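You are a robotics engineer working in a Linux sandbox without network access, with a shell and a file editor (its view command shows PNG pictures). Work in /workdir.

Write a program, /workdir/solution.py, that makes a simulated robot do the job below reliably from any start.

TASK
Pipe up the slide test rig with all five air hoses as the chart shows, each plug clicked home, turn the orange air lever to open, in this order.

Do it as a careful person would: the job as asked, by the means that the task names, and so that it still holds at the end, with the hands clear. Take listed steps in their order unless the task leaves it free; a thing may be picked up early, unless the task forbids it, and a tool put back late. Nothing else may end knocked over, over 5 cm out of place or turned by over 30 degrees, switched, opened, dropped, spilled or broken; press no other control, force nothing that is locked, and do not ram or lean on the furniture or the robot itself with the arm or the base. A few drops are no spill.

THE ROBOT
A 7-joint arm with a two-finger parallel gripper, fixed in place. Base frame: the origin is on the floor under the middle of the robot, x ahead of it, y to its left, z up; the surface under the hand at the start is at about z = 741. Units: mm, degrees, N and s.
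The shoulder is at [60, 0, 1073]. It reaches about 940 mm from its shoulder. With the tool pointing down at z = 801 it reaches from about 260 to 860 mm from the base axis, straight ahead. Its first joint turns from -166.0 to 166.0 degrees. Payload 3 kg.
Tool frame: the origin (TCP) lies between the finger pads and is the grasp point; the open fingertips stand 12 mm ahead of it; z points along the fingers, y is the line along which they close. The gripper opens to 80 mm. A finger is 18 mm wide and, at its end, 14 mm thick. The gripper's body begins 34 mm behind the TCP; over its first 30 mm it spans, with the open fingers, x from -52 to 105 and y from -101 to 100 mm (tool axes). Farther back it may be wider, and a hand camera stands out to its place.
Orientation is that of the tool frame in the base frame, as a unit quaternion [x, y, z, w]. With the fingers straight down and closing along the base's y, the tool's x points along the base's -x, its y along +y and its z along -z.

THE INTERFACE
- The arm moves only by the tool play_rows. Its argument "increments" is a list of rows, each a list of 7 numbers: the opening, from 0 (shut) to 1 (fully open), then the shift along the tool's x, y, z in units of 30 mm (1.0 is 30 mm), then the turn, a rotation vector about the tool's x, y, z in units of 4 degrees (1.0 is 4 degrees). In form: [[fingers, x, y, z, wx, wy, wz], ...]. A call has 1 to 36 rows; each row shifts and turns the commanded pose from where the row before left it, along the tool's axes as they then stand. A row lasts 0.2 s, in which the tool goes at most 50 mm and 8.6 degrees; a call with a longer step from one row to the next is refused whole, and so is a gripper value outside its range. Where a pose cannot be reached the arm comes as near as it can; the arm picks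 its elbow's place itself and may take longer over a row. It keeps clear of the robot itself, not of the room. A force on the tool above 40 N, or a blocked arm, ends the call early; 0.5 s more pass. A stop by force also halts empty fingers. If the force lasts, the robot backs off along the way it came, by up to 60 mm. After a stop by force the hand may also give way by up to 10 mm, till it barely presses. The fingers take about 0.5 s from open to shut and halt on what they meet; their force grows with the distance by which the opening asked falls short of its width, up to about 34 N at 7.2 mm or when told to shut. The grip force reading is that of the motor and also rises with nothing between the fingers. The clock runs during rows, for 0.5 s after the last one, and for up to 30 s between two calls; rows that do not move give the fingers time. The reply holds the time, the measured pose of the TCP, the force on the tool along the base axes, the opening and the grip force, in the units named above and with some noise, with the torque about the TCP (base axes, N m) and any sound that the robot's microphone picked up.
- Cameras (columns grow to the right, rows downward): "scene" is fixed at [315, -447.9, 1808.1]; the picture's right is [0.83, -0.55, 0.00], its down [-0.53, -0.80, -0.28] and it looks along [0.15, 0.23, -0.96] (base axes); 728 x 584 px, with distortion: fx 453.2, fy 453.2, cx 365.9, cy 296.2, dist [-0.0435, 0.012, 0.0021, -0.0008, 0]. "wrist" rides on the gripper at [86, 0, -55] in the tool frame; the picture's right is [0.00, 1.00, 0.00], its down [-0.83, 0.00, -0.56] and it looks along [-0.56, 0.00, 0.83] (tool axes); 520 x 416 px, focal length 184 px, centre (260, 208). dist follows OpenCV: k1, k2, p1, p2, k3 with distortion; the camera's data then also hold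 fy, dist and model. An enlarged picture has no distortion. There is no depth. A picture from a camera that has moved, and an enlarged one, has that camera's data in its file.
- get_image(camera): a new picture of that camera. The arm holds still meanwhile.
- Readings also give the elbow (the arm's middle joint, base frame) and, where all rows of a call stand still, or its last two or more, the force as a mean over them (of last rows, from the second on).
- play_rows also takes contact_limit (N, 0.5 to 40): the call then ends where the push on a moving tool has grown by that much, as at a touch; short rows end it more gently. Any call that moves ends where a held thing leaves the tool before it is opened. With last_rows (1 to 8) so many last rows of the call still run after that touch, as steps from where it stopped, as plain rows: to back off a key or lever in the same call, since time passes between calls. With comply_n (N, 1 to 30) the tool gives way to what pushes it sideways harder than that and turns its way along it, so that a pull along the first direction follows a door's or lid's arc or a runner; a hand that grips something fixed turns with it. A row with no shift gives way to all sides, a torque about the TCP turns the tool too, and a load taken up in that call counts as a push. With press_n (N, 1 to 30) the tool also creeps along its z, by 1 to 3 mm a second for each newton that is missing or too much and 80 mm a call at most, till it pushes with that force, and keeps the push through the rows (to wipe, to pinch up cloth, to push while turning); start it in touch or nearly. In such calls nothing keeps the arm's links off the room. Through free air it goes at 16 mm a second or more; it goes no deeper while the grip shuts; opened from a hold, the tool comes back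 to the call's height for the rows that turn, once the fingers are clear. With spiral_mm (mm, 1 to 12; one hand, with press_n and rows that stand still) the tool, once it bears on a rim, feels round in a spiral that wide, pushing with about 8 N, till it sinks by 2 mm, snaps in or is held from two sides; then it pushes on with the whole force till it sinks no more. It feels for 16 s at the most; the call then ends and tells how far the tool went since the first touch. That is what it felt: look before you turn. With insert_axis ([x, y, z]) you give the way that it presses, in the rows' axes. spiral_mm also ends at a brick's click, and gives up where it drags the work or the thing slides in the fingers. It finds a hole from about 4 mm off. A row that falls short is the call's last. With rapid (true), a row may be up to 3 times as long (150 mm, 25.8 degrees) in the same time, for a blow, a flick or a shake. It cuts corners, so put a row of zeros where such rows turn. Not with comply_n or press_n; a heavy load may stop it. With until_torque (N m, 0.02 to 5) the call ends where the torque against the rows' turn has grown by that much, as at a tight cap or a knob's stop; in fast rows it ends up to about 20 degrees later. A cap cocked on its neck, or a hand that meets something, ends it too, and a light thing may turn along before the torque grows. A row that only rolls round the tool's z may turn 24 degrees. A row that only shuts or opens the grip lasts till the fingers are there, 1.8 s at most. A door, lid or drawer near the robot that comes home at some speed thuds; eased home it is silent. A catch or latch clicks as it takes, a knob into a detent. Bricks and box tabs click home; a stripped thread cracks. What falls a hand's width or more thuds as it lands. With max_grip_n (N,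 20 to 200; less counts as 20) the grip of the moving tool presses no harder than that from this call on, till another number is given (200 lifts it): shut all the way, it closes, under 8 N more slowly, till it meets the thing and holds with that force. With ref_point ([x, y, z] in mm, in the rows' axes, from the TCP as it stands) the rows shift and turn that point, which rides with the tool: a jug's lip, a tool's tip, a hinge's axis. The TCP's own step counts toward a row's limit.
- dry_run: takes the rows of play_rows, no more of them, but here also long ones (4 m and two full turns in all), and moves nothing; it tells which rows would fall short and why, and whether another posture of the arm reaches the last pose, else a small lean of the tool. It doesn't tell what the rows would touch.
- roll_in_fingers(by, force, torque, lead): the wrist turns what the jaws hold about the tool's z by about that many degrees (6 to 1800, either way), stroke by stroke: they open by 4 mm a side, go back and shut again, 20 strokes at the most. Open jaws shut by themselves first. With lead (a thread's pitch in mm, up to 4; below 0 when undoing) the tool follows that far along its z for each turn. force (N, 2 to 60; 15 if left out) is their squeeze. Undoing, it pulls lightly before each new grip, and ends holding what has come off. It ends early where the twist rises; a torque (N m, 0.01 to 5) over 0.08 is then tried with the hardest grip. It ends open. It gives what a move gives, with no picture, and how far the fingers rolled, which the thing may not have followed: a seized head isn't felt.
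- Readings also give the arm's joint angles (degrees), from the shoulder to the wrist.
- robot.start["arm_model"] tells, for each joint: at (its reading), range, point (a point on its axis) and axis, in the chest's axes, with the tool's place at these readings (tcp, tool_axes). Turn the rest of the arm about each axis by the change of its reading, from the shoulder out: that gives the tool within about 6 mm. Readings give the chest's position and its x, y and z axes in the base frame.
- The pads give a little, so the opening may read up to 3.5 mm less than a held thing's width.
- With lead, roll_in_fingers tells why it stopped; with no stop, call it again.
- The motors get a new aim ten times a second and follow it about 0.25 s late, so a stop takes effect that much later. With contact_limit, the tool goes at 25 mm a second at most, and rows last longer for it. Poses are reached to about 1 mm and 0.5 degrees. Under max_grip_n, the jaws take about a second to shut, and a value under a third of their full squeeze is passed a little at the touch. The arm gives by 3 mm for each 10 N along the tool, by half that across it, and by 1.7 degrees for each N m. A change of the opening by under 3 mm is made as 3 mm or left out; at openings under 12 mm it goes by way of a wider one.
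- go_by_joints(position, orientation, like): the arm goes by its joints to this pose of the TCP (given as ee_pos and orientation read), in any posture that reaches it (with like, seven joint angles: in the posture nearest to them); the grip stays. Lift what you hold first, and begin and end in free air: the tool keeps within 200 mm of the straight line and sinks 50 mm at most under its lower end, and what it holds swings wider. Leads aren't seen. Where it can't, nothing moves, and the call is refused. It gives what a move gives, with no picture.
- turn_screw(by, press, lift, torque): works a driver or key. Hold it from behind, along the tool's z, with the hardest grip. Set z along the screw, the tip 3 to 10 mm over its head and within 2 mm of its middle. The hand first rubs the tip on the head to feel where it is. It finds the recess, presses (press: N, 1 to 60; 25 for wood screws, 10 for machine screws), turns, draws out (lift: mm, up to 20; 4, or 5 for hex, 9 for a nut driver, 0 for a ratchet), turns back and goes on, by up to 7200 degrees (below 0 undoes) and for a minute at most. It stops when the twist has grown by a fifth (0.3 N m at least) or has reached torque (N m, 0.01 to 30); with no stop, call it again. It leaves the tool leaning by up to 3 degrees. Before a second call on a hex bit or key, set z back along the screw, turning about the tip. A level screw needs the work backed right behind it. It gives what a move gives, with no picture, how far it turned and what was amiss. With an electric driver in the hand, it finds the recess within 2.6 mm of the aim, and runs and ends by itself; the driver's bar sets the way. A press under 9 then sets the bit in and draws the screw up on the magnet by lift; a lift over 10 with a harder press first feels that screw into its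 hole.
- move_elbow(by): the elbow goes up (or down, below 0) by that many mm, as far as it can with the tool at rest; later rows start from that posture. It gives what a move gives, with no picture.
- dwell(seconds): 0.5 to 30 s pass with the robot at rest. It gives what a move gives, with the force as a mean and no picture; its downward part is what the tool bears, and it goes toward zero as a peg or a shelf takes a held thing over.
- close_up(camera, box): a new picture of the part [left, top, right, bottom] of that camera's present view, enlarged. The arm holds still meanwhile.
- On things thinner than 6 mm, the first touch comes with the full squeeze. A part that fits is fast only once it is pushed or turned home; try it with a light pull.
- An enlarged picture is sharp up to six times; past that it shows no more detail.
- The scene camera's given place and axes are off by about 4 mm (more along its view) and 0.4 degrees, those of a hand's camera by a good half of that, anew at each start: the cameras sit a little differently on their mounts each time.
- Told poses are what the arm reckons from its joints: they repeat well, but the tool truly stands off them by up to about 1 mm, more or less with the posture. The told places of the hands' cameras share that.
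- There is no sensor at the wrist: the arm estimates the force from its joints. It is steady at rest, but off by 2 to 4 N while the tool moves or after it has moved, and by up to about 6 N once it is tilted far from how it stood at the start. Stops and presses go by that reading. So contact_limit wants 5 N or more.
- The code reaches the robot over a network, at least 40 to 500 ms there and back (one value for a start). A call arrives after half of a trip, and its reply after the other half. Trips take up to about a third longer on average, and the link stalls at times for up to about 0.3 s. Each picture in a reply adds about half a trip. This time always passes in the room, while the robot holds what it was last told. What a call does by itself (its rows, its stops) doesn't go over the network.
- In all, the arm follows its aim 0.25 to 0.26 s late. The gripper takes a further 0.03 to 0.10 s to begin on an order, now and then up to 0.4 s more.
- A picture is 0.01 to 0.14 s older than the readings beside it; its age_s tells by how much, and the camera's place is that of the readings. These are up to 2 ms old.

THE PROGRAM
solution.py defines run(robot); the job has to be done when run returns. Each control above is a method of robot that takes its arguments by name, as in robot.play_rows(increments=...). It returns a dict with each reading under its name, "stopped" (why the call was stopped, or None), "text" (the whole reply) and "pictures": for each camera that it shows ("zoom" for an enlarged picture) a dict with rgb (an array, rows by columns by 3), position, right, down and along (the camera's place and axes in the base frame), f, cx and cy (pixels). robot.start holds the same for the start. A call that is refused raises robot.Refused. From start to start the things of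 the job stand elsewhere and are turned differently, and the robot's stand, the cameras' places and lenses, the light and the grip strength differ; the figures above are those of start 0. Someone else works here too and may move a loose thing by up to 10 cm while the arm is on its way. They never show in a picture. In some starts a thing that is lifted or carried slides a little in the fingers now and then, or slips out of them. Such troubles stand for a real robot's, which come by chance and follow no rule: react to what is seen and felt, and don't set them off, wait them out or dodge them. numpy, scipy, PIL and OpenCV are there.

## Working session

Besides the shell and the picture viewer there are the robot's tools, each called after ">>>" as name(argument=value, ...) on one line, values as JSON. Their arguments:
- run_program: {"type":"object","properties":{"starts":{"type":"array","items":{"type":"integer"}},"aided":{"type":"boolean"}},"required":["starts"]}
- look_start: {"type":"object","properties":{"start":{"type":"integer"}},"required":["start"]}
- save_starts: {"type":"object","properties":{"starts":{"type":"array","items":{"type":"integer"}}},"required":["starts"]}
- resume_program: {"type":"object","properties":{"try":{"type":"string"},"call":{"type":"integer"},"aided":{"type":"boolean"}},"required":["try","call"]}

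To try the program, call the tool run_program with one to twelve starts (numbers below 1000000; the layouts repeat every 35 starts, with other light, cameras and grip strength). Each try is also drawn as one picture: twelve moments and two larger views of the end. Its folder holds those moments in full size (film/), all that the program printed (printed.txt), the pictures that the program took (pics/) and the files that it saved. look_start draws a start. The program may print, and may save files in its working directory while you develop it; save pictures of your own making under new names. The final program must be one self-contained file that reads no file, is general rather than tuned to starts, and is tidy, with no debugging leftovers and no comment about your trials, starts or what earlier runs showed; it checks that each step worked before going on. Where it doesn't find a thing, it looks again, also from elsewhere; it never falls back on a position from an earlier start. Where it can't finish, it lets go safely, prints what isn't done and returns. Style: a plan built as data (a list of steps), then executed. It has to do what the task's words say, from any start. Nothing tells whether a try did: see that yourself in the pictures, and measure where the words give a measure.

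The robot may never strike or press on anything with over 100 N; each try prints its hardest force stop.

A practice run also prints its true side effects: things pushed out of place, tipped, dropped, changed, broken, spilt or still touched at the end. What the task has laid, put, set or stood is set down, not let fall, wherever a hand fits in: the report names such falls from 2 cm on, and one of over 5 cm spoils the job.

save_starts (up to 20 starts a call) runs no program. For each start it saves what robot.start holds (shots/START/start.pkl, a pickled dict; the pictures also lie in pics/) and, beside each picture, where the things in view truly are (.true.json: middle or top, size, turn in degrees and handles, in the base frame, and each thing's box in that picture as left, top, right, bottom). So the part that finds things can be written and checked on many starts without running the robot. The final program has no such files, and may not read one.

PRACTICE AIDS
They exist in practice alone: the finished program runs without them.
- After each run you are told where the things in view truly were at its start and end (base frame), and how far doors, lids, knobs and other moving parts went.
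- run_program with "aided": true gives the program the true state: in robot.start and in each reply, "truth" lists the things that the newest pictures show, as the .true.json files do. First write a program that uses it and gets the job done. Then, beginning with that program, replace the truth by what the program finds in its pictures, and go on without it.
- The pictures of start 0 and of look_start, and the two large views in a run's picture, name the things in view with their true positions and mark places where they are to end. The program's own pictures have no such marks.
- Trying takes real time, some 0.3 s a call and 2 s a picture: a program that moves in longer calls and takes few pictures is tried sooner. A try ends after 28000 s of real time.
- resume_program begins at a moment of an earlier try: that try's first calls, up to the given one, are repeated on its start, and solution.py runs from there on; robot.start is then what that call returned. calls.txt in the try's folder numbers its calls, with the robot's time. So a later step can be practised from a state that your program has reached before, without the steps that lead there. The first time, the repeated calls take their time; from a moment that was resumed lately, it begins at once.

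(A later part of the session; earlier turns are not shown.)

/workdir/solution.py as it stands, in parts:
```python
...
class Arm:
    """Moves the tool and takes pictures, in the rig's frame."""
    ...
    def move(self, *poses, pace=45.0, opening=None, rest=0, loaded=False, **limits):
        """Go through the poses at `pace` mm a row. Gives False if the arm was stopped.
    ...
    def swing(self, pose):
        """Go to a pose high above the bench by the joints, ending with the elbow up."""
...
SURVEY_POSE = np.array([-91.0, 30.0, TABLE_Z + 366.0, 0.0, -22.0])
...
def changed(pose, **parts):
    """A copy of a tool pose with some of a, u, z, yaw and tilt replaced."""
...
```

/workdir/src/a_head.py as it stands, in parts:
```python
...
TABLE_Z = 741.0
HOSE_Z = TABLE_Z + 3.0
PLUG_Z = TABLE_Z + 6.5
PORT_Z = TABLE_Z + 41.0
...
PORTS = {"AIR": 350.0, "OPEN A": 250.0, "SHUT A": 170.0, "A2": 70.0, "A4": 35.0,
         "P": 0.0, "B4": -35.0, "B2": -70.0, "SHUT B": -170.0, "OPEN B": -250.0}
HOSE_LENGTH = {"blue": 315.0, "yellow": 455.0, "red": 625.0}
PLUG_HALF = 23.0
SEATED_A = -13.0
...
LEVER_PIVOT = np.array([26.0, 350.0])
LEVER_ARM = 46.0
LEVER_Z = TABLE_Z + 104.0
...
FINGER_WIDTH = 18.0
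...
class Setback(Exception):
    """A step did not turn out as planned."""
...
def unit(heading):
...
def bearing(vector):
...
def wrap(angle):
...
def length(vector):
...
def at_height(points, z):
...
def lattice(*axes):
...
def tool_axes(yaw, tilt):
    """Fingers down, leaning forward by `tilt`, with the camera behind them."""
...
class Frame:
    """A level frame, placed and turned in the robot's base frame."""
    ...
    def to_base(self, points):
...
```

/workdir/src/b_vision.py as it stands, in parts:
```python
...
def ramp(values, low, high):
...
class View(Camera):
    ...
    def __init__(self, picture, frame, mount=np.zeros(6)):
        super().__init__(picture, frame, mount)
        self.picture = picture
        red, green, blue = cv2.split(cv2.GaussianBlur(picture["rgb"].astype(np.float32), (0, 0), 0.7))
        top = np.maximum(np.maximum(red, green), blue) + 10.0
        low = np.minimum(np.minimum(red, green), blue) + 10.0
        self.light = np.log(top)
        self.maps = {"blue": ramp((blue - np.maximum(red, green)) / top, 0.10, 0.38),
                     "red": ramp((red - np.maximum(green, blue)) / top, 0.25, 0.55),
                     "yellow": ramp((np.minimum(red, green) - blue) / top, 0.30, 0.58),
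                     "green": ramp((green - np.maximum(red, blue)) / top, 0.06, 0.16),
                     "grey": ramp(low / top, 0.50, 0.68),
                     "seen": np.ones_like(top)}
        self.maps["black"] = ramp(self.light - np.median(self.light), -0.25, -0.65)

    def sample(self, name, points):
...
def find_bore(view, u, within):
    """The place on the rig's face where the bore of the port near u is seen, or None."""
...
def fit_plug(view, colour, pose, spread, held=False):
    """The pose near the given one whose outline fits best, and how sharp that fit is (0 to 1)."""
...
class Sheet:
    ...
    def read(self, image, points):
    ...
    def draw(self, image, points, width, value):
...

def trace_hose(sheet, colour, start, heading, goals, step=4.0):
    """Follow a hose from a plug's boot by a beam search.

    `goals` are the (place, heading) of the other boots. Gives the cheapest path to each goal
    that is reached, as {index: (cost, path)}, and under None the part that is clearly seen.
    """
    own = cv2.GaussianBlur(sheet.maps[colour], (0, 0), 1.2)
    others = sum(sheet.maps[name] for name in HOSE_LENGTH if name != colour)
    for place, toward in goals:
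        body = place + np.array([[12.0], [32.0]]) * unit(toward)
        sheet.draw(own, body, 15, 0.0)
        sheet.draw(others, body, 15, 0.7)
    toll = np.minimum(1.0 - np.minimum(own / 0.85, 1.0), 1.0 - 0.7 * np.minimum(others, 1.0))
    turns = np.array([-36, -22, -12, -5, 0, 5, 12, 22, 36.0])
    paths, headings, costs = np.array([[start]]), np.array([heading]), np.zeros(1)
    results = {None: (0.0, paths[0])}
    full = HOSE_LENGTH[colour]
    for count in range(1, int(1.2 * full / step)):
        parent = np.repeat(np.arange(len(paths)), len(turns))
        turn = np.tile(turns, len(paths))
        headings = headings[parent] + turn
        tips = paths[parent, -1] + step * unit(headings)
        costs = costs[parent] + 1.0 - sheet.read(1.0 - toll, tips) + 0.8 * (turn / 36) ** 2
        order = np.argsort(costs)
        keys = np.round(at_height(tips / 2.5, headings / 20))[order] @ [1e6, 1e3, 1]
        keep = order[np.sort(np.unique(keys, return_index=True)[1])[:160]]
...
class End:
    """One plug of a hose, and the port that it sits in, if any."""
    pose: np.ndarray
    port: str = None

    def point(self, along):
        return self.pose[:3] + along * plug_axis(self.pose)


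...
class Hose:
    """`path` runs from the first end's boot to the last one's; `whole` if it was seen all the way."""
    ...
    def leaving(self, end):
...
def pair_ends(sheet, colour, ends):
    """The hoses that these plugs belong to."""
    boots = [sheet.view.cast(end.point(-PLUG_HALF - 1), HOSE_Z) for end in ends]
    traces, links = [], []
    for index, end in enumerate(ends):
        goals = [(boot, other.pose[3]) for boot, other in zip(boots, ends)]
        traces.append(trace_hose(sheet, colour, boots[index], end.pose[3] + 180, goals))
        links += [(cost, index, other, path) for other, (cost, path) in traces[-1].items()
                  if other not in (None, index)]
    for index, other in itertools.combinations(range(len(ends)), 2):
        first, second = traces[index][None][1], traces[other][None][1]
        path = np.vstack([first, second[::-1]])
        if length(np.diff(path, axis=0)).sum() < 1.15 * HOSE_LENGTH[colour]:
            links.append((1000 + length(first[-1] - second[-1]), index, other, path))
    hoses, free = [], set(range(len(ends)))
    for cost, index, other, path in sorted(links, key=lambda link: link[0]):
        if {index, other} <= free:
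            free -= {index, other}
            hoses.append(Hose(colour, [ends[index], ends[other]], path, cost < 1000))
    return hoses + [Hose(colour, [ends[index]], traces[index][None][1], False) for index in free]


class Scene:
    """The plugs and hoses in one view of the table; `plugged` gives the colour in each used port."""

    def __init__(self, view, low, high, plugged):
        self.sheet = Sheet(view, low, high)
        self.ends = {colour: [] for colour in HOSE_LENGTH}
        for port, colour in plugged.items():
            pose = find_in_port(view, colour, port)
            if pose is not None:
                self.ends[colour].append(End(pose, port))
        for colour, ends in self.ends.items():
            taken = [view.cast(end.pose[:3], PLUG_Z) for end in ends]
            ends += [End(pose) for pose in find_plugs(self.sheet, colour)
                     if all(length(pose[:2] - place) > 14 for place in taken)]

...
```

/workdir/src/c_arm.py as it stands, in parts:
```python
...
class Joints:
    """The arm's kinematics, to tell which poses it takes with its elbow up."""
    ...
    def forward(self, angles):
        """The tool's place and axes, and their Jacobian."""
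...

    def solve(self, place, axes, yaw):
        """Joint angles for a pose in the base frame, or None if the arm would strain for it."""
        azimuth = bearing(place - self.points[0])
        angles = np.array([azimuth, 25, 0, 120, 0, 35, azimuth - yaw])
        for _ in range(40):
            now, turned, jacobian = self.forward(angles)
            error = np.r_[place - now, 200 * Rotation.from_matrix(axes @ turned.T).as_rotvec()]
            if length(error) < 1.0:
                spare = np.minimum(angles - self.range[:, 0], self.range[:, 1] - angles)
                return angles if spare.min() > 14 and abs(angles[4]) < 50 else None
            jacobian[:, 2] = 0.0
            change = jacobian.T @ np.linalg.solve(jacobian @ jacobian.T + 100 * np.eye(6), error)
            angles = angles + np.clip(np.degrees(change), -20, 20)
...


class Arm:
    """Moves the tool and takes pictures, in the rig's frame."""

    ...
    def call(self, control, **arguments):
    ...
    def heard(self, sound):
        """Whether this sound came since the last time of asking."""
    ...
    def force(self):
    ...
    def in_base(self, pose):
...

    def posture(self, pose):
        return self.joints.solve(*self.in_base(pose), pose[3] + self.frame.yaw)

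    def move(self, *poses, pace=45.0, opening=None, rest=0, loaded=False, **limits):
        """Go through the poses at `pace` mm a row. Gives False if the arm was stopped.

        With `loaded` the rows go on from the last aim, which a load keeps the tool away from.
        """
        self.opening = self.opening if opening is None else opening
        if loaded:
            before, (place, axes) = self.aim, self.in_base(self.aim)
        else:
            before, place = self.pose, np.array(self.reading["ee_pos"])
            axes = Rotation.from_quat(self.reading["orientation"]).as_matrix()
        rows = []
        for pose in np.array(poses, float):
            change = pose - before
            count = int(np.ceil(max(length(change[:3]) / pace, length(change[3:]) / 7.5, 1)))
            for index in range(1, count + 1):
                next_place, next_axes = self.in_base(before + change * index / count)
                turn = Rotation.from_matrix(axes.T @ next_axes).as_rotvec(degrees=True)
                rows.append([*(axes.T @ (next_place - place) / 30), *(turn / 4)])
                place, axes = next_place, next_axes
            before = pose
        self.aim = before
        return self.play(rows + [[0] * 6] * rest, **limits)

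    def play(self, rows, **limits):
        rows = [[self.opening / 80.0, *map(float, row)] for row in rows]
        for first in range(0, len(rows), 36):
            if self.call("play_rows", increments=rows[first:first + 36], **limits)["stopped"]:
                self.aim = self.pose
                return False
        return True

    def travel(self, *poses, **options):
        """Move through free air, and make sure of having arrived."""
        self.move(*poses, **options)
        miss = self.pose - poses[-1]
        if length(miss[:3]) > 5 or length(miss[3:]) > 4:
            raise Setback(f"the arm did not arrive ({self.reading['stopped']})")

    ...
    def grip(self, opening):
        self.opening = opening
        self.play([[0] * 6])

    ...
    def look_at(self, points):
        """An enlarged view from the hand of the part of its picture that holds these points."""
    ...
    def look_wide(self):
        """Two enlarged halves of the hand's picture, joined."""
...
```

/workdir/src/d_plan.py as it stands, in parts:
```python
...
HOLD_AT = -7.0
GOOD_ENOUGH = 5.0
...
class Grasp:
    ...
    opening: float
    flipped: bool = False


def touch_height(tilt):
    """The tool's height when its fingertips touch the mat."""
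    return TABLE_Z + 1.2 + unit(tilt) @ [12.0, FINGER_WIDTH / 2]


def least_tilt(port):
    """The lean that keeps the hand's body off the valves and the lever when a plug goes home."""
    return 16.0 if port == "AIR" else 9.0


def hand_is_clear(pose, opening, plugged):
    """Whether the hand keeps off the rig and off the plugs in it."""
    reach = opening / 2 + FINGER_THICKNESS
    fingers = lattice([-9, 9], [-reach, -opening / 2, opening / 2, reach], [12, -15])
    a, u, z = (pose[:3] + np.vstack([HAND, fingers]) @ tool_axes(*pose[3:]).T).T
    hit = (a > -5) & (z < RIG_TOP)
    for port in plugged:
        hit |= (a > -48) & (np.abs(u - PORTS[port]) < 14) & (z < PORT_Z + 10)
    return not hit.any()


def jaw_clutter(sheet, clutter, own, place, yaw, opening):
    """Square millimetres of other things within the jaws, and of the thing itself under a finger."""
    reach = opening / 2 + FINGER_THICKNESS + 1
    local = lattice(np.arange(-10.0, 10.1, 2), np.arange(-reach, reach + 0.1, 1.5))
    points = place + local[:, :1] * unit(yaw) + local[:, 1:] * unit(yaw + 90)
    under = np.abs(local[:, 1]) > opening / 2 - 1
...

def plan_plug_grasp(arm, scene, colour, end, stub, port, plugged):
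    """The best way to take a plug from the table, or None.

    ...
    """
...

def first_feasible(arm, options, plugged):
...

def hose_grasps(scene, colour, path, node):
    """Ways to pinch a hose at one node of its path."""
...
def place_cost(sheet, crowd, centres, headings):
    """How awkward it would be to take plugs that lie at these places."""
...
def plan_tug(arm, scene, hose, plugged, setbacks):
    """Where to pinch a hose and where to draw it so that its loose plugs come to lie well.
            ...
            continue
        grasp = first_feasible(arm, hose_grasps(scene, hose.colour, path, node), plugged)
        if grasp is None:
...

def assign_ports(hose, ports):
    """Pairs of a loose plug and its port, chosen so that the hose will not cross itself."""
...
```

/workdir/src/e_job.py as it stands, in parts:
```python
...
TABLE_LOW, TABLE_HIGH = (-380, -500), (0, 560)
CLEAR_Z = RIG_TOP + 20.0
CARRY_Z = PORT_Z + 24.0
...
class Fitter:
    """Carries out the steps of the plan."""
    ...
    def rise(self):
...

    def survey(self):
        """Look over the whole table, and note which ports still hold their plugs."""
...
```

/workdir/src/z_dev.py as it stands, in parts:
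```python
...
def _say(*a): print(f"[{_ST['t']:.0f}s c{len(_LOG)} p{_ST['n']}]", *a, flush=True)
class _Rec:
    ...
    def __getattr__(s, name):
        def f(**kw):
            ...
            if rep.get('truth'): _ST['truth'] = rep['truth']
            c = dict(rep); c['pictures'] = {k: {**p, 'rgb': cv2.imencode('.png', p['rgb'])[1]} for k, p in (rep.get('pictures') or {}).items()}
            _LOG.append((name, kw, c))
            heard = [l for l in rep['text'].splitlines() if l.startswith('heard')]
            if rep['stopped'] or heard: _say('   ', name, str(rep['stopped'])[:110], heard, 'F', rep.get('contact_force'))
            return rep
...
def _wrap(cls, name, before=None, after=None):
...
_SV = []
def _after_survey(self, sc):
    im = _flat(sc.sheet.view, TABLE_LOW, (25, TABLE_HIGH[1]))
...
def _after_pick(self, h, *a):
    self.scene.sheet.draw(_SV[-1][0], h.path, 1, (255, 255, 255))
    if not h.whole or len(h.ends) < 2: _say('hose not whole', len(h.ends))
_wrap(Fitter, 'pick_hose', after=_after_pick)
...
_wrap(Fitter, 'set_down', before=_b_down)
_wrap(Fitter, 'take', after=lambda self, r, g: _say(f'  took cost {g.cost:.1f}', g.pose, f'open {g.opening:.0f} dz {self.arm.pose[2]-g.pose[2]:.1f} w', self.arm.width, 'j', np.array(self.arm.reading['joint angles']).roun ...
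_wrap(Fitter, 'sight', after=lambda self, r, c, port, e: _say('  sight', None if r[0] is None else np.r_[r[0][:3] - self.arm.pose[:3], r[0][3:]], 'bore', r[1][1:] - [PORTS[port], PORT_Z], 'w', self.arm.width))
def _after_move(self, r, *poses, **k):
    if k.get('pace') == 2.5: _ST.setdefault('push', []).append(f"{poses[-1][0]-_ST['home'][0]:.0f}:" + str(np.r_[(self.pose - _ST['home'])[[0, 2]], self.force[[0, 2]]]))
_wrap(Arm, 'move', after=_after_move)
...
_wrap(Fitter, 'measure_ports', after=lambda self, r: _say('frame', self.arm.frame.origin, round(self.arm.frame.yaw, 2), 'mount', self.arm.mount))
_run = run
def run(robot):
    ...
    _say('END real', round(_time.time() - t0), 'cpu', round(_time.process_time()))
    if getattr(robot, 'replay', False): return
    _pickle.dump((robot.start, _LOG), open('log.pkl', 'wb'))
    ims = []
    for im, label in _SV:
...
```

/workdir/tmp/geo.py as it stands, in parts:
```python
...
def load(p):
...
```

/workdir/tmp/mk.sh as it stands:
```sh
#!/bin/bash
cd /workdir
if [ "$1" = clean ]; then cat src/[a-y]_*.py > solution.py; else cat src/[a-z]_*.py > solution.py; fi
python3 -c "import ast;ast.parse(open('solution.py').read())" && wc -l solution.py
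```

```bash
cd /workdir; cat > tmp/t6.py <<'E'
exec(open('/workdir/tmp/dev.py').read())
import re
d=pickle.load(open('shots/6/start.pkl','rb')); J=Joints(d); F=Frame(608.6,-211.2,-0.08)
def follow(q,poses,W):
    for p0,p1 in zip(poses,poses[1:]):
        for t in np.linspace(0,1,13)[1:]:
            p=p0+(p1-p0)*t; place=F.to_base(p[:3]); axes=F.axes@tool_axes(*p[3:])
            for _ in range(3):
                now,turned,Jc=J.forward(q); e=np.r_[place-now,200*Rotation.from_matrix(axes@turned.T).as_rotvec()]
                Jc=Jc*W; q=q+W*np.degrees(Jc.T@np.linalg.solve(Jc@Jc.T+25*np.eye(6),e))
    return q
S=np.array([-91,30,1107,0,-22.]); q0=J.solve(F.to_base(S[:3]),F.axes@tool_axes(0,-22),0); print(q0)
for l in open('runs/013_start6/printed.txt'):
    if 'took' in l:
        a=re.findall(r'\[([-\d\. ]+)\]',l); p=np.array(a[0].split(),float); j=np.array(a[1].split(),float)
        if p[4]==0 and abs(j[2])<9: continue
        look=np.r_[p[:2]+72*unit(p[3]),886,p[3],-10]; up=p.copy(); up[2]=869
        print(p,j,follow(q0,[S,look,up,p],np.ones(7)).round(),follow(q0,[S,look,up,p],np.array([1,1,1,1,1,1,2.])).round())
E
python3 tmp/t6.py
```

```text
[-18.7   2.1   0.  108.1  -6.9  90.7 -17.4]
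[-136.4  221.8  755.2  -82.2    0. ] [ 18.  23. -11. 149.  27.   9.  64.] [ -4.  23.   3. 151. -11.   7.  92.] [ -5.  23.   4. 150. -12.   7.  93.]
[-159.7  259.3  756.9   -1.4   13. ] [ 27.  26. -25. 158. -30. -17.  37.] [  -4.   26.   -0.  141. -120.   -1.  117.] [  -4.   26.   -0.  141. -120.   -1.  117.]
[-78.7 231.9 756.9   1.3  13. ] [  4.  28.  -4. 147. -11.  -8.  11.] [  3.  28.  -3. 146. -14.  -8.  13.] [  3.  28.  -4. 146. -18.  -8.  16.]
[-201.9 -121.6  756.6  -13.3   10. ] [-46.  28.   7. 141.  36.   3. -63.] [-48.  28.   8. 141.  31.   2. -59.] [-45.  28.   6. 141.  37.   3. -64.]
[ -99.3 -161.2  756.9   -3.3   13. ] [-40.  36.   2. 122.  29.  12. -64.] [-46.  37.   7. 123.  20.  11. -56.] [-43.  36.   4. 123.  26.  11. -61.]
[-163.3  230.5  756.9  -21.6   13. ] [ 44.  34. -48. 152. -65. -21.  91.] [ -12.   24.    4.  145. -108.    5.  120.] [ -12.   24.    4.  145. -108.    5.  121.]
[-74.6 250.2 756.9  -0.4  13. ] [  1.  29.  -5. 140. -56.  -4.  53.] [  8.  28.  -6. 145. -19.  -7.  22.] [  7.  28.  -7. 145. -25.  -7.  27.]
[-169.6   99.8  755.2  -88.2    0. ] [-37.  22.  12. 152. -38.   8. 101.] [-17.  21.   1. 154.  -2.   5.  74.] [-17.  21.   0. 154.  -2.   5.  73.]
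[-180.4   77.5  756.9   -1.7   13. ] [-58.  34.  46. 152.  63. -22. -82.] [ -17.   25.    8.  141.  116.   -1. -125.] [ -18.   25.    8.  141.  117.   -2. -126.]
[-153.2  -39.2  756.9   88.1   13. ] [ -11.   30.  -21.  133.   43.   32. -156.] [ -32.   27.   -1.  135.   27.   27. -146.] [ -31.   27.   -2.  135.   28.   27. -146.]
[-109.1  -37.7  756.9   73.2   13. ] [ -33.   30.    2.  130.   28.   25. -129.] [ -39.   30.    8.  131.   22.   24. -125.] [ -34.   30.    4.  130.   26.   25. -128.]
[-247.     1.7  755.2  110.8    0. ] [ -15.   21.  -10.  156.   44.    6. -179.] [ -18.   21.   -8.  156.   39.    5. -175.] [ -24.   20.   -4.  157.   27.    3. -166.]
[-181.6   20.2  757.3    0.1   17. ] [ -36.   27.   15.  138.  119.   -0. -142.] [ -25.   25.    5.  140.  113.    4. -133.] [ -24.   25.    5.  140.  113.    4. -132.]
```

```bash
cd /workdir; cat src/[a-y]_*.py > solution.py; cat >> solution.py <<'E'

import time
def run(robot):
    np.set_printoptions(precision=1,suppress=True,linewidth=200)
    arm=Arm(robot); arm.frame=Frame(610,-210,0)
    arm.swing(SURVEY_POSE)
    def dry(*poses):
        play=arm.play; got=[]
        arm.play=lambda rows,**k: got.extend(rows)
        aim=arm.aim; arm.move(*poses); arm.play=play; arm.aim=aim
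        t=time.time()
        r=robot.dry_run(increments=[[0.5,*map(float,x)] for x in got][:36])
        print(len(got),poses[-1],round(time.time()-t,2),{k:v for k,v in r.items() if k not in('pictures',)})
    for p in ([-180,77,757,0,13],[-244,-4,757,-69,20],[-244,-4,757,-69,10],[-280,100,757,-90,13],[-280,200,757,0,20],[-130,215,757,-82,13],[-130,215,757,-130,0],[-20,-520,790,0,0]):
        p=np.array(p,float); dry(changed(p,z=870,tilt=0),changed(p,z=870),p)
E
```

```text
(no output)
```

>>> run_program(starts=[6])

```text
start 6: the program ran to its end; ended at 5 s after 9 calls; force stops 0; side effects: none; picture: runs/014_start6/film.png
truly, at the start (base frame, mm): red air hose middle [288.0, -57.0, 739.0]; red hose plug middle [324.0, -231.0, 748.0], turned -159.0 degrees; red hose plug middle [365.0, -215.0, 748.0], turned -159.0 degrees; yellow air hose middle [390.0, 15.0, 744.0]; yellow hose plug middle [441.0, -113.0, 748.0], turned -149.0 degrees; yellow hose plug middle [479.0, -90.0, 748.0], turned -149.0 degrees; blue air hose middle [482.0, 107.0, 745.0]; blue hose plug middle [474.0, 4.0, 748.0], turned -172.0 degrees; blue hose plug middle [518.0, 10.0, 748.0], turned -172.0 degrees; yellow air hose middle [473.0, -379.0, 744.0]; yellow hose plug middle [456.0, -243.0, 748.0], turned -2.0 degrees; yellow hose plug middle [500.0, -244.0, 748.0], turned -2.0 degrees; blue air hose middle [526.0, -473.0, 745.0]; blue hose plug middle [510.0, -371.0, 748.0], turned -4.0 degrees; blue hose plug middle [554.0, -374.0, 748.0], turned -4.0 degrees; orange air lever middle [636.0, 104.0, 836.0], turned to 0.0 degrees (shut 0.0, open 90.0)
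truly, at the end (base frame, mm): red air hose middle [288.0, -57.0, 739.0]; red hose plug middle [324.0, -231.0, 748.0], turned -159.0 degrees; red hose plug middle [365.0, -215.0, 748.0], turned -159.0 degrees; yellow air hose middle [390.0, 15.0, 744.0]; yellow hose plug middle [441.0, -113.0, 748.0], turned -149.0 degrees; yellow hose plug middle [479.0, -90.0, 748.0], turned -149.0 degrees; blue air hose middle [482.0, 107.0, 745.0]; blue hose plug middle [474.0, 4.0, 748.0], turned -172.0 degrees; blue hose plug middle [518.0, 10.0, 748.0], turned -172.0 degrees; yellow air hose middle [473.0, -379.0, 744.0]; yellow hose plug middle [456.0, -243.0, 748.0], turned -2.0 degrees; yellow hose plug middle [500.0, -244.0, 748.0], turned -2.0 degrees; blue air hose middle [526.0, -473.0, 745.0]; blue hose plug middle [510.0, -371.0, 748.0], turned -4.0 degrees; blue hose plug middle [554.0, -374.0, 748.0], turned -4.0 degrees; orange air lever middle [636.0, 104.0, 836.0], turned to 0.0 degrees (shut 0.0, open 90.0)
truly, parts that move: orange air lever turns from 0 (shut) to 90 (open) degrees: 0 at the start, 0 to 0 on the way, 0 at the end
11 [-180.   77.  757.    0.   13.] 0.43 {'stopped': None, 'text': 'every row is in reach', 'every row is in reach': ''}
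16 [-244.   -4.  757.  -69.   20.] 1.32 {'stopped': None, 'text': 'every row is in reach', 'every row is in reach': ''}
15 [-244.   -4.  757.  -69.   10.] 0.42 {'stopped': None, 'text': 'every row is in reach', 'every row is in reach': ''}
18 [-280.  100.  757.  -90.   13.] 0.43 {'stopped': None, 'text': 'every row is in reach', 'every row is in reach': ''}
14 [-280.  200.  757.    0.   20.] 0.77 {'stopped': None, 'text': 'would fall short: row 9, 10, 11, 12 (row 9: joint 4 at its end (1 is at the shoulder); short by 0.0 mm and 5.0 degrees; another posture of the arm reaches the last pose)', 'would fall short': 'row 9, 10, 11, 12 (row 9: joint 4 at its end (1 is at the shoulder); short by 0.0 mm and 5.0 degrees; another posture of the arm reaches the last pose)'}
17 [-130.  215.  757.  -82.   13.] 0.3 {'stopped': None, 'text': 'every row is in reach', 'every row is in reach': ''}
22 [-130.  215.  757. -130.    0.] 0.7 {'stopped': None, 'text': 'every row is in reach', 'every row is in reach': ''}
17 [ -20. -520.  790.    0.    0.] 0.85 {'stopped': None, 'text': 'would fall short: row 11, 12, 13, 14 (row 11: the arm is stretched; short by 10.0 mm and 0.0 degrees; no clear posture reaches the last pose from here)', 'would fall short': 'row 11, 12, 13, 14 (row 11: the arm is stretched; short by 10.0 mm and 0.0 degrees; no clear posture reaches the last pose from here)'}
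```

```bash
cd /workdir; python3 - <<'E'
def sub(f,a,b):
    s=open(f).read(); assert a in s,(f,a); open(f,'w').write(s.replace(a,b))
s=open('src/c_arm.py').read()
i=s.index('    def solve(self'); j=s.index('class Arm:')
s=s[:i]+'''    def solve(self, place, yaw, tilt):
        """Joint angles, with the arm in one upright plane, that come nearest to a base-frame pose.

        Gives None if the pose is out of reach, or if its sideways lean would wring the wrist.
        """
        azimuth = bearing(place - self.points[0])
        outward, sideways = tilt * unit(yaw - azimuth)
        axes = tool_axes(azimuth, outward)
        angles = np.array([azimuth, 25, 0, 120, 0, 35, 0])
        for _ in range(25):
            now, turned, jacobian = self.forward(angles)
            error = np.r_[place - now, 200 * Rotation.from_matrix(axes @ turned.T).as_rotvec()]
            if length(error) < 3.0:
                angles[6] += azimuth - yaw
                spare = np.minimum(angles - self.range[:, 0], self.range[:, 1] - angles)
                wring = np.degrees(np.arctan2(abs(sideways), max(angles[5], 6.0)))
                return angles if spare.min() > 8 and wring < min(55, spare[6] + 15) else None
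            jacobian[:, [2, 4]] = 0.0
            change = jacobian.T @ np.linalg.solve(jacobian @ jacobian.T + 100 * np.eye(6), error)
            angles = angles + np.clip(np.degrees(change), -20, 20)
        return None


'''+s[j:]
i=s.index('    def posture(self'); j=s.index('    def travel(self')
s=s[:i]+'''    def posture(self, pose):
        return self.joints.solve(self.frame.to_base(pose[:3]), pose[3] + self.frame.yaw, pose[4])

    def rows(self, poses, pace, loaded=False):
        """Rows through the poses, at `pace` mm a row (one number, or one for each pose).

        With `loaded` they go on from the last aim, which a load keeps the tool away from.
        """
        if loaded:
            before, (place, axes) = self.aim, self.in_base(self.aim)
        else:
            before, place = self.pose, np.array(self.reading["ee_pos"])
            axes = Rotation.from_quat(self.reading["orientation"]).as_matrix()
        rows = []
        for pose, step in zip(np.array(poses, float), np.broadcast_to(pace, len(poses))):
            change = pose - before
            count = int(np.ceil(max(length(change[:3]) / step, length(change[3:]) / 8, 1)))
            for index in range(1, count + 1):
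                next_place, next_axes = self.in_base(before + change * index / count)
                turn = Rotation.from_matrix(axes.T @ next_axes).as_rotvec(degrees=True)
                shift = axes.T @ (next_place - place)
                rows.append([self.opening / 80, *(shift / 30).tolist(), *(turn / 4).tolist()])
                place, axes = next_place, next_axes
            before = pose
        return rows

    def can_follow(self, *poses):
        return "fall short" not in self.call("dry_run", increments=self.rows(poses, 60)[:36])["text"]

    def move(self, *poses, pace=48.0, opening=None, rest=0, loaded=False, **limits):
        """Go through the poses and rest for so many rows. Gives False if the arm was stopped."""
        self.opening = self.opening if opening is None else float(opening)
        rows = self.rows(poses, pace, loaded) + [[self.opening / 80] + [0] * 6] * rest
        self.aim = np.array(poses[-1], float) if poses else self.aim
        for first in range(0, len(rows), 36):
            if self.call("play_rows", increments=rows[first:first + 36], **limits)["stopped"]:
                self.aim = self.pose
                return False
        return True

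'''+s[j:]
s=s.replace('''        self.opening = opening
        self.play([[0] * 6])''','''        self.move(opening=opening, rest=1)''')
open('src/c_arm.py','w').write(s)

s=open('src/d_plan.py').read()
s=s.replace('''    flipped: bool = False

''','''    flipped: bool = False


class Hold:
    """How a plug sits in the jaws."""

    def __init__(self, tool, plug):
        self.offset = (plug[:3] - tool[:3]) @ tool_axes(*tool[3:])
        self.turn = wrap(plug[3:] - tool[3:])

    @classmethod
    def as_planned(cls, tool):
        return cls(tool, np.r_[tool[:2] - HOLD_AT * unit(tool[3]), PLUG_Z, tool[3], 0])

    def plug(self, tool):
        return np.r_[tool[:3] + tool_axes(*tool[3:]) @ self.offset, tool[3:] + self.turn]

    def tool(self, tip, heading, tilt):
        """The tool's pose that puts the plug's tip at a place."""
        pose = np.r_[0, 0, 0, heading - self.turn[0], tilt]
        return pose + np.r_[tip - End(self.plug(pose)).point(PLUG_HALF), 0, 0]

    def tilt_for(self, port):
        """The tool's lean for pushing the plug into this port, or None if it needs a new grip."""
        tilt = np.clip(-self.turn[1], least_tilt(port), 27)
        ahead, _, height, _, pitch = self.plug(np.array([0, 0, 0, 0, tilt]))
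        return tilt if abs(pitch) < 4.5 and 2.5 < ahead < 14 and -13 < height < 1 else None

''',1)
s=s.replace('''    return 16.0 if port == "AIR" else 9.0''','''    return 16.0 if port == "AIR" else 5.0 if 0 < abs(PORTS[port]) < 100 else 0.0


def best_tilt(port):
    return max(least_tilt(port) + 4, 12.0)''')
i=s.index('def plan_plug_grasp'); j=s.index('def hose_grasps')
s=s[:i]+'''def plug_grasps(scene, colour, end, stub, port):
    """Ways to take a plug from the table.

    Near the rig the hand comes down askew and the closing jaws turn the plug. A plug that points
    away from the rig is taken the wrong way round, to be laid down better.
    """
    sheet = scene.sheet
    clutter = scene.clutter(colour, stub, [end])
    own = np.zeros_like(clutter)
    sheet.draw(own, stub, 5, 1.0)
    options = []
    for skew, slide, flipped in itertools.product((0, -15, 15, -30, 30, -42, 42, -52, 52), (0, -3, 3), (False, True)):
        place = end.point(HOLD_AT + slide + abs(skew) / 12)[:2]
        yaw = wrap(end.pose[3] + skew + 180 * flipped)
        cosine, sine = unit(abs(skew))
        opening = min((FINGER_WIDTH * sine + 13) / cosine, 46) + 8
        cost = jaw_clutter(sheet, clutter, own, place, yaw, opening) / 15 + (skew / 30) ** 2 + 0.1 * abs(slide)
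        for tilt in (0.0,) if flipped else (best_tilt(port), best_tilt(port) - 3, 5.0, 0.0):
            extra = 4.0 if flipped else 1.5 if tilt < least_tilt(port) else 0.05 * (best_tilt(port) - tilt)
            options.append(Grasp(cost + extra, np.r_[place, touch_height(tilt) + 1.0, yaw, tilt], opening, flipped))
    return options


def feasible(arm, options, plugged):
    """The grasps that the hand has room and reach for, the cheapest first."""
    for grasp in sorted(options, key=lambda option: option.cost):
        if hand_is_clear(grasp.pose, grasp.opening, plugged) and arm.posture(grasp.pose) is not None:
            yield grasp


'''+s[j:]
s=s.replace("grasp = first_feasible(arm, hose_grasps(scene, hose.colour, path, node), plugged)","grasp = next(feasible(arm, hose_grasps(scene, hose.colour, path, node), plugged), None)")
s=s.replace('''def assign_ports(hose, ports):''','''def free_spots(scene, hose, end, near, headings, setbacks):
    """Rows of (cost, a, u, heading) for laying down the plug `end`, the best first."""
    crowd = cv2.GaussianBlur(scene.clutter(hose.colour, hose.path, hose.ends), (0, 0), 15)
    spots = lattice(np.arange(-280, -69, 15), near[1] + np.arange(-150, 151, 15), headings)
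    places, headings = spots[:, :2], spots[:, 2]
    cost = place_cost(scene.sheet, crowd, places, headings) + np.abs(wrap(headings)) / 40
    cost += length(places - near) / 80 + setbacks(places)
    for other in hose.ends:
        if other.port:
            span = length(places - PLUG_HALF * unit(headings) - other.point(-PLUG_HALF)[:2])
            cost += 100.0 * (span > HOSE_LENGTH[hose.colour] - 70)
        elif other is not end:
            cost += 5.0 * ramp(length(places - other.pose[:2]), 70, 30)
    return np.c_[cost, spots][np.argsort(cost)[:600]]


def assign_ports(hose, ports):''')
open('src/d_plan.py','w').write(s)

s=open('src/b_vision.py').read()
s=s.replace('''    return hoses + [Hose(colour, [ends[index]], traces[index][None][1], False) for index in free]
''','''    for index in free:
        path = traces[index][None][1]
        heading = bearing(path[-1] - path[max(len(path) - 4, 0)])
        hidden = End(np.r_[path[-1] + PLUG_HALF * unit(heading), PLUG_Z, heading, 0], seen=False)
        hoses.append(Hose(colour, [ends[index], hidden], path, False))
    return hoses
''')
s=s.replace('''    """One plug of a hose, and the port that it sits in, if any."""
    pose: np.ndarray
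    port: str = None
''','''    """One plug of a hose, and the port that it sits in, if any."""
    pose: np.ndarray
    port: str = None
    seen: bool = True
''')
s=s.replace('`plugged` gives the colour in each used port','`ports` gives the colour for each port')
s=s.replace('def __init__(self, view, low, high, plugged):','def __init__(self, view, low, high, ports):').replace('for port, colour in plugged.items():','for port, colour in ports.items():')
open('src/b_vision.py','w').write(s)

s=open('src/e_job.py').read()
i=s.index('    def survey(self')
s=s[:i]+'''    def survey(self, aside=0.0):
        """Look over the whole table, and note which ports hold their plugs."""
        arm, pose = self.arm, changed(SURVEY_POSE, u=SURVEY_POSE[1] + aside)
        arm.move(*self.rise(), pose, rest=1)
        if np.abs(arm.reading["joint angles"])[[2, 4]].max() > 40 or length(arm.pose - pose) > 5:
            arm.swing(pose)
        self.scene = Scene(arm.look_wide(), TABLE_LOW, TABLE_HIGH, PORT_COLOURS)
        self.plugged = {end.port: end for ends in self.scene.ends.values() for end in ends if end.port}

    def is_home(self, port):
        return port in self.plugged and self.plugged[port].pose[0] > SEATED_A - 2.2

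    def look_down(self, place, yaw):
        """Look straight down on a place from near by, so that heights do not mislead."""
        arm = self.arm
        poses = [np.r_[place + 72 * unit(turn), TABLE_Z + 145, turn, -10] for turn in (yaw, yaw / 2, 0)]
        pose = next((pose for pose in poses if arm.posture(pose) is not None), np.r_[place, TABLE_Z + 145, 0, 0])
        arm.travel(pose, opening=40, rest=1)
        view = arm.look_at(at_height(place + 72 * unit(np.arange(0, 360, 30)), HOSE_Z))
        return Scene(view, np.round(place) - 90, np.minimum(np.round(place) + 90, [0, np.inf]), {})

    def setbacks(self, places):
        return sum(3.0 * (length(places - other) < 15) for other in self.failed_at)

    # Handling plugs and hoses.

    def take(self, options):
        """Come straight down on the best of these grasps and shut the jaws."""
        arm = self.arm
        tried = []
        for grasp in feasible(arm, options, self.plugged):
            pose = grasp.pose
            if len(tried) < 6 and all(length(pose[3:] - other) > 1 for other in tried):
                tried.append(pose[3:])
                if arm.can_follow(changed(pose, z=CLEAR_Z), pose):
                    break
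        else:
            raise Setback("the hand cannot get there")
        arm.travel(changed(pose, z=CLEAR_Z), changed(pose, z=pose[2] + 45), changed(pose, z=pose[2] + 14),
                   pace=(48, 40, 16), opening=grasp.opening)
        arm.move(pose, pace=5, contact_limit=6)
        if arm.pose[2] > pose[2] + 6:
            raise Setback("a finger came down on something")
        arm.grip(0)
        return grasp

    def way_out(self, yaw):
        """Poses that lift the hand and bring it far enough from the rig to turn to this yaw."""
        lifted = changed(self.arm.pose, z=CARRY_Z)
        turning = np.linspace(lifted[3], yaw, 12)
        for a in np.arange(lifted[0], lifted[0] - 130, -10):
            if all(hand_is_clear(changed(lifted, a=a, yaw=between), 14, ()) for between in turning):
                break
        return [lifted, changed(lifted, a=a)]

    def set_down(self, pose, opening):
        """Carry what is held to a pose on the table, and let go of it there."""
        arm = self.arm
        arm.travel(*self.way_out(pose[3]), changed(pose, z=CARRY_Z), changed(pose, z=pose[2] + 14), pace=28)
        arm.move(pose, pace=5, contact_limit=6)
        arm.grip(opening)

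    def tug(self, hose):
        """Draw a hose along the table so that its plugs can be taken."""
        plan = plan_tug(self.arm, self.scene, hose, self.plugged, self.setbacks)
        if plan is None:
            raise Setback(f"the {hose.colour} hose offers no hold")
        node, grasp, goal = plan
        self.failed_at.append(grasp.pose[:2])
        scene = self.look_down(grasp.pose[:2], grasp.pose[3])
        path, node = hose.path[max(node - 12, 0):node + 13], min(node, 12)
        tint = cv2.GaussianBlur(scene.sheet.maps[hose.colour], (0, 0), 1.5)
        shifts = lattice(np.arange(-15, 16), np.arange(-15, 16))
        match = scene.sheet.read(tint, path[max(node - 4, 0):node + 5] + shifts[:, None]).mean(axis=1)
        best = (match - 0.01 * length(shifts)).argmax()
        if match[best] < 0.5:
            raise Setback(f"the {hose.colour} hose is no longer where it was")
        self.take([option for option in hose_grasps(scene, hose.colour, path + shifts[best], node)
                   if abs(option.pose[3] - grasp.pose[3]) < 50])
        if not 0.8 < self.arm.width < 6:
            raise Setback(f"the jaws missed the {hose.colour} hose")
        self.set_down(goal, 20)
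        self.failed_at.pop()

    def turn_round(self, hose, end):
        """Lay down a plug that is held the wrong way round, pointing more nearly to the rig."""
        yaws = np.arange(-120, 166, 15)
        spots = free_spots(self.scene, hose, end, end.pose[:2], yaws + 180, self.setbacks)
        options = [Grasp(cost, np.array([a, u, touch_height(0) + 1.5, heading - 180, 0]), 22)
                   for cost, a, u, heading in spots]
        spot = next(feasible(self.arm, options, self.plugged), None)
        if spot is None:
            raise Setback(f"there is no room to turn the {hose.colour} plug round")
        self.set_down(spot.pose, 22)

    def regrip(self, hose, end, hold, port):
        """Lay the held plug on a free spot near its port and take it anew. Gives the new hold."""
        arm = self.arm
        old_tilt, tilt = np.clip(-hold.turn[1], 0, 20), best_tilt(port)
        for _, a, u, heading in free_spots(self.scene, hose, end, np.array([-90, PORTS[port]]),
                                           np.arange(-45, 46, 15), self.setbacks):
            laid = hold.tool(np.r_[[a, u] + PLUG_HALF * unit(heading), PLUG_Z + 0.5], heading, old_tilt)
            laid[2] = max(laid[2], touch_height(old_tilt) + 0.5)
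            anew = np.r_[[a, u] + HOLD_AT * unit(heading), touch_height(tilt) + 1.0, heading, tilt]
            if all(hand_is_clear(pose, 20, self.plugged) and arm.posture(pose) is not None for pose in (laid, anew)):
                break
        else:
            raise Setback(f"there is no room to take the {hose.colour} plug anew")
        self.set_down(laid, 20)
        arm.travel(changed(arm.pose, z=anew[2] + 3), changed(anew, z=anew[2] + 3), pace=5)
        arm.move(anew, pace=3, contact_limit=6)
        arm.grip(0)
        return Hold.as_planned(arm.pose)

    def plug_in(self, hose, end, grasp, port):
        """Take one plug and push it home in its port."""
        arm, colour = self.arm, hose.colour
        self.failed_at.append(end.pose[:2])
        scene = self.look_down(end.pose[:2], grasp.pose[3])
        near = [other for other in scene.ends[colour] if length(other.pose[:2] - end.pose[:2]) < (12 if end.seen else 45)
                and (end.seen or length(other.pose[:2] - hose.ends[0].pose[:2]) > 12)]
        if not near:
            raise Setback(f"the {colour} plug is not where it was expected")
        plug = min(near, key=lambda other: length(other.pose[:2] - end.pose[:2]))
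        stub = trace_hose(scene.sheet, colour, plug.point(-PLUG_HALF - 1)[:2], plug.pose[3] + 180, [], 40)[None][1]
        options = plug_grasps(scene, colour, plug, stub, port)
        grasp = self.take([option for option in options if option.cost < grasp.cost + 5])
        hold = Hold.as_planned(arm.pose)
        for regrips in range(3):
            if not 9.5 < arm.width < 14:
                raise Setback(f"the jaws are not cleanly on the {colour} plug")
            if grasp.flipped:
                return self.turn_round(hose, end)
            if hold.tilt_for(port) is not None:
                hold = self.insert(colour, port, hold)
            if hold is None:
                return self.failed_at.pop()
            if regrips < 2:
                hold = self.regrip(hose, end, hold, port)
        raise Setback(f"the {colour} plug does not go into {port}")

    def sight(self, colour, port, hold):
        """How the plug sits in the jaws and where the port's bore is, from one picture."""
        arm = self.arm
        expected = hold.plug(arm.pose)
        view = arm.look_at(np.vstack([lattice([0], PORTS[port] + np.array([-9, 9]), [PORT_Z - 9, PORT_Z + 9]),
                                      expected[:3] + lattice([-28], [-10, 10], [-10, 8])]))
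        plug, sharpness = fit_plug(view, colour, expected, [3.5, 1, 2.5, 1.5, 6], held=True)
        if sharpness < 0.55 or abs(plug[4] - expected[4]) > 8 or length(plug[:3] - expected[:3]) > 5:
            plug, sharpness = fit_plug(view, colour, plug, [3.5, 1, 2.5, 1.5, 6], held=True)
        if sharpness < 0.4:
            raise Setback(f"the {colour} plug is not to be seen properly in the jaws")
        bore = find_bore(view, PORTS[port], 3.5)
        return Hold(arm.pose, plug), np.array([0, PORTS[port], PORT_Z]) if bore is None else bore

    def insert(self, colour, port, hold):
        """Carry the held plug to the port and push till it clicks; else give how it is still held."""
        arm = self.arm
        front = hold.tool([-38, PORTS[port], PORT_Z - 2], 0, hold.tilt_for(port))
        arm.travel(*self.way_out(0), changed(front, a=-110, z=CARRY_Z), front, pace=32, rest=1)
        for _ in range(2):
            if arm.width < 9:
                raise Setback(f"the {colour} plug slipped out of the jaws")
            hold, bore = self.sight(colour, port, hold)
            if hold.tilt_for(port) is None:
                break
            home = hold.tool(bore + [SEATED_A + PLUG_HALF, 0, 0.7], 0, hold.tilt_for(port))
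            if self.push(home):
                return None
            arm.travel(changed(home, a=home[0] - 20), front, pace=10, loaded=True, rest=1)
        return hold

    def push(self, home):
        """Push the held plug to the pose `home`, and past it till it clicks; then let go."""
        arm = self.arm
        arm.heard("snap")
        if not arm.move(changed(home, a=home[0] - 15), changed(home, a=home[0] - 5), pace=(10, 2.5)):
            return False
        if arm.pose[0] < home[0] - 8.3:
            return False
        for depth in (8.0, 11.0):
            arm.move(changed(home, a=home[0] + depth), pace=2.5, loaded=True)
            if arm.heard("snap"):
                arm.move(changed(arm.aim, a=arm.pose[0] - 1), pace=5, loaded=True)
                arm.grip(22)
                return True
            if arm.force[0] < -26 or arm.reading["stopped"]:
                break
        return False

    def reseat(self, port):
        """Push home a plug that sticks in its port but has not clicked."""
        arm, plug = self.arm, self.plugged[port].pose
        pose = np.array([plug[0] + HOLD_AT, PORTS[port], PORT_Z + 7, 0, best_tilt(port)])
        arm.travel(changed(pose, a=-80, z=CLEAR_Z), changed(pose, z=CLEAR_Z), changed(pose, z=pose[2] + 25), opening=22)
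        arm.move(pose, pace=5, contact_limit=6)
        arm.grip(0)
        if not 9.5 < arm.width < 14:
            raise Setback(f"the jaws are not cleanly on the plug in {port}")
        hold = Hold(arm.pose, plug)
        arm.travel(changed(arm.pose, a=-68), pace=8)
        if self.insert(PORT_COLOURS[port], port, hold) is not None:
            raise Setback(f"the plug in {port} does not click home")

    def let_go(self):
        """Put down whatever is in the jaws, and raise the hand."""
        arm = self.arm
        if arm.opening == 0:
            pose = arm.pose
            if arm.width > 0.8 and pose[2] > touch_height(pose[4]) + 10:
                pose = changed(pose, a=min(pose[0], -110))
                arm.move(pose, pace=15)
                arm.move(changed(pose, z=touch_height(pose[4]) + 2), pace=5, contact_limit=6)
            arm.grip(min(max(arm.width + 10, 22), 80))
        if self.rise():
            arm.move(*self.rise(), pace=25)

    # The steps of the plan.

    def pick_hose(self, colour, ports):
        """The hose that is already in one of these ports, or else the loose one nearest to them."""
        hoses = [hose for hose in self.scene.hoses(colour) if all(end.port in (None, *ports) for end in hose.ends)]
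        if not hoses:
            raise Setback(f"no {colour} hose is to be seen")
        middle = np.mean([PORTS[port] for port in ports])
        return min(hoses, key=lambda hose: (all(end.port is None for end in hose.ends),
                                            abs(hose.path[:, 1].mean() - middle) + 100 * (not hose.whole)))

    def advance(self, colour, ports, patience):
        """Do the one next thing that brings this hose nearer to its ports."""
        for port in ports:
            if port in self.plugged and not self.is_home(port):
                return self.reseat(port)
        hose = self.pick_hose(colour, ports)
        options = []
        for end, port in assign_ports(hose, ports):
            grasps = plug_grasps(self.scene, colour, end, hose.leaving(end)[:10], port)
            for grasp in itertools.islice(feasible(self.arm, grasps, self.plugged), 1):
                grasp.cost = grasp.cost if end.seen else GOOD_ENOUGH - 1
                options.append((grasp.cost + self.setbacks(end.pose[:2]) + 0.5 * (port != ports[0]), end, grasp, port))
        best = min(options, key=lambda option: option[0], default=None)
        if best is not None and best[0] < GOOD_ENOUGH + patience:
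            return self.plug_in(hose, *best[1:])
        return self.tug(hose)

    def connect(self, colour, *ports):
        for attempt in range(14):
            try:
                if self.scene is None:
                    self.survey((0, 0, 0, 0, 90, -90)[attempt % 6])
                if all(self.is_home(port) for port in ports):
                    return
                self.advance(colour, ports, max(attempt - 4, 0))
            except Setback as setback:
                print(f"{' - '.join(ports)}: {setback}")
                self.let_go()
            self.scene = None
        raise Setback(f"the {colour} hose could not be plugged into {' and '.join(ports)}")

    def check_hoses(self):
        """Put right whatever has come out again."""
        for _ in range(4):
            undone = [hose for hose in CHART if not all(self.is_home(port) for port in hose[1:])]
            if not undone:
                return
            for hose in undone:
                self.connect(*hose)
        raise Setback("the plugs do not all stay home")

    def lever_angle(self):
        """How far the lever is turned from shut, as seen from above, or None."""
        arm = self.arm
        arm.travel(*self.rise(), np.r_[LEVER_PIVOT + [-20, -10], LEVER_Z + 110, 0, -10], opening=80, rest=1)
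        view = arm.look_at(at_height(LEVER_PIVOT + 75 * unit(np.arange(0, 360, 30)), LEVER_Z))
        angles = np.arange(-20.0, 111)
        spokes = LEVER_PIVOT + np.arange(20, 52, 4)[:, None, None] * unit(-90 - angles)
        orange = view.sample("orange", at_height(spokes, LEVER_Z - 2)).mean(axis=0)
        return angles[orange > 0.85 * orange.max()].mean() if orange.max() > 0.6 else None

    def open_lever(self):
        arm = self.arm

        def grip_at(angle):
            return np.r_[LEVER_PIVOT + LEVER_ARM * unit(-90 - angle), LEVER_Z, 90 - angle, 0]

        for _ in range(4):
            angle = self.lever_angle()
            if angle is None:
                continue
            if angle > 84:
                arm.move(SURVEY_POSE)
                return
            arm.travel(changed(grip_at(angle), z=LEVER_Z + 60), changed(grip_at(angle), z=LEVER_Z + 30), opening=32)
            arm.move(grip_at(angle), pace=5, contact_limit=8)
            arm.grip(0)
            arm.move(*[grip_at(turned) for turned in np.linspace(angle, 92, 16)[1:]])
            arm.grip(32)
            arm.move(changed(arm.pose, z=LEVER_Z + 60), pace=20)
        raise Setback("the lever is not seen to be open")


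PLAN = [("find_rig",),
        ("measure_ports",),
        *[("connect", *hose) for hose in CHART],
        ("check_hoses",),
        ("open_lever",)]


def run(robot):
    fitter = Fitter(robot)
    for index, (action, *details) in enumerate(PLAN):
        try:
            getattr(fitter, action)(*details)
        except Setback as setback:
            fitter.let_go()
            print(f"Stopped: {setback}. Not done:", "; ".join(" ".join(step) for step in PLAN[index:]))
            return
    print("All five hoses are plugged in and the air lever is open.")
'''
open('src/e_job.py','w').write(s)
sub('src/a_head.py','HOSE_LENGTH =','''CHART = [("blue", "A2", "SHUT A"), ("blue", "B2", "SHUT B"), ("yellow", "A4", "OPEN A"),
         ("yellow", "B4", "OPEN B"), ("red", "P", "AIR")]
PORT_COLOURS = {port: colour for colour, *ports in CHART for port in ports}
HOSE_LENGTH =''')
sub('src/b_vision.py','goals, step=4.0):','goals, limit=np.inf, step=4.0):')
sub('src/b_vision.py','int(1.2 * full / step)','int(min(1.2 * full, limit) / step)')
sub('src/b_vision.py','''                     "green":''','''                     "orange": ramp(np.minimum((red - green) / top, (red - blue) / top - 0.25), 0.15, 0.3),
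                     "green":''')
s=open('src/z_dev.py').read()
s=s.replace("if getattr(robot, 'replay', False): return","if type(robot).__name__ == 'Replay': return")
s=s.replace("def _after_survey(self, sc):","def _after_survey(self, r, *a):\n    sc = self.scene")
s=s.replace("if not h.whole or len(h.ends) < 2: _say('hose not whole', len(h.ends))","if not h.whole: _say('hose not whole', [e.seen for e in h.ends])")
s=s.replace("after=lambda self, r, g: _say(f'  took","after=lambda self, g, o: _say(f'  took")
s=s.replace("None if r[0] is None else np.r_[r[0][:3] - self.arm.pose[:3], r[0][3:]]","r[0].plug(self.arm.pose) - np.r_[self.arm.pose[:4], 0], f'tilt {self.arm.pose[4]:.0f}'")
s=s.replace("if k.get('pace') == 2.5:","if k.get('pace') in (2.5, (10, 2.5)):")
s=s.replace("_run = run","_wrap(Fitter, 'regrip', before=lambda self, *a: _say('  REGRIP'), after=lambda self, r, *a: _say('  regripped w', self.arm.width, self.arm.pose))\n_wrap(Fitter, 'reseat', before=lambda self, p: _say('RESEAT', p))\n_wrap(Fitter, 'lever_angle', after=lambda self, r: _say('lever', r))\n_wrap(Arm, 'can_follow', after=lambda self, r, *p: r or _say('  dry run fails', p[-1]))\n_wrap(Arm, 'swing', before=lambda self, p: _say('  swing', self.reading['joint angles']))\n_run = run")
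s=s.replace("str(rep['stopped'])[:110], heard","str(rep['stopped'])[:70], heard").replace("if rep['stopped'] or heard:","if rep['stopped'] or (heard and heard != ['heard: snap']):")
s=s.replace("    _pickle.dump((robot.start, _LOG), open('log.pkl', 'wb'))\n","    _pickle.dump(({k: v for k, v in robot.start.items() if k != 'pictures'}, _LOG), open('log.pkl', 'wb'))\n")
s=s.replace("c['pictures'] = {k: {**p, 'rgb': cv2.imencode('.png', p['rgb'])[1]} for","c['pictures'] = {k: {**p, 'rgb': None} for")
open('src/z_dev.py','w').write(s)
E
tmp/mk.sh; ls runs/013_start6/pics | sed -n '1,24p' | tr '\n' ' '; head -16 runs/013_start6/calls.txt; python3 -m pyflakes solution.py 2>&1 | head
```

```text
1374 solution.py
000_scene.json 000_scene.png 000_wrist.json 000_wrist.png 002_wrist.json 002_wrist.png 005_zoom.json 005_zoom.png 007_zoom.json 007_zoom.png 010_zoom.json 010_zoom.png 012_zoom.json 012_zoom.png 015_zoom.json 015_zoom.png 017_zoom.json 017_zoom.png 018_zoom.json 018_zoom.png 021_zoom.json 021_zoom.png 033_zoom.json 033_zoom.png 1 3.7 s go_by_joints
2 4.1 s get_image
3 7.1 s play_rows
4 7.6 s close_up
5 10.8 s play_rows
6 11.2 s close_up
7 14.4 s play_rows
8 14.8 s close_up
9 17.3 s play_rows
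10 17.7 s close_up
11 21.3 s play_rows
12 21.6 s close_up
13 24.7 s play_rows
14 25.1 s close_up
15 25.6 s close_up
16 30.8 s play_rows
python3.13: No module named pyflakes
```

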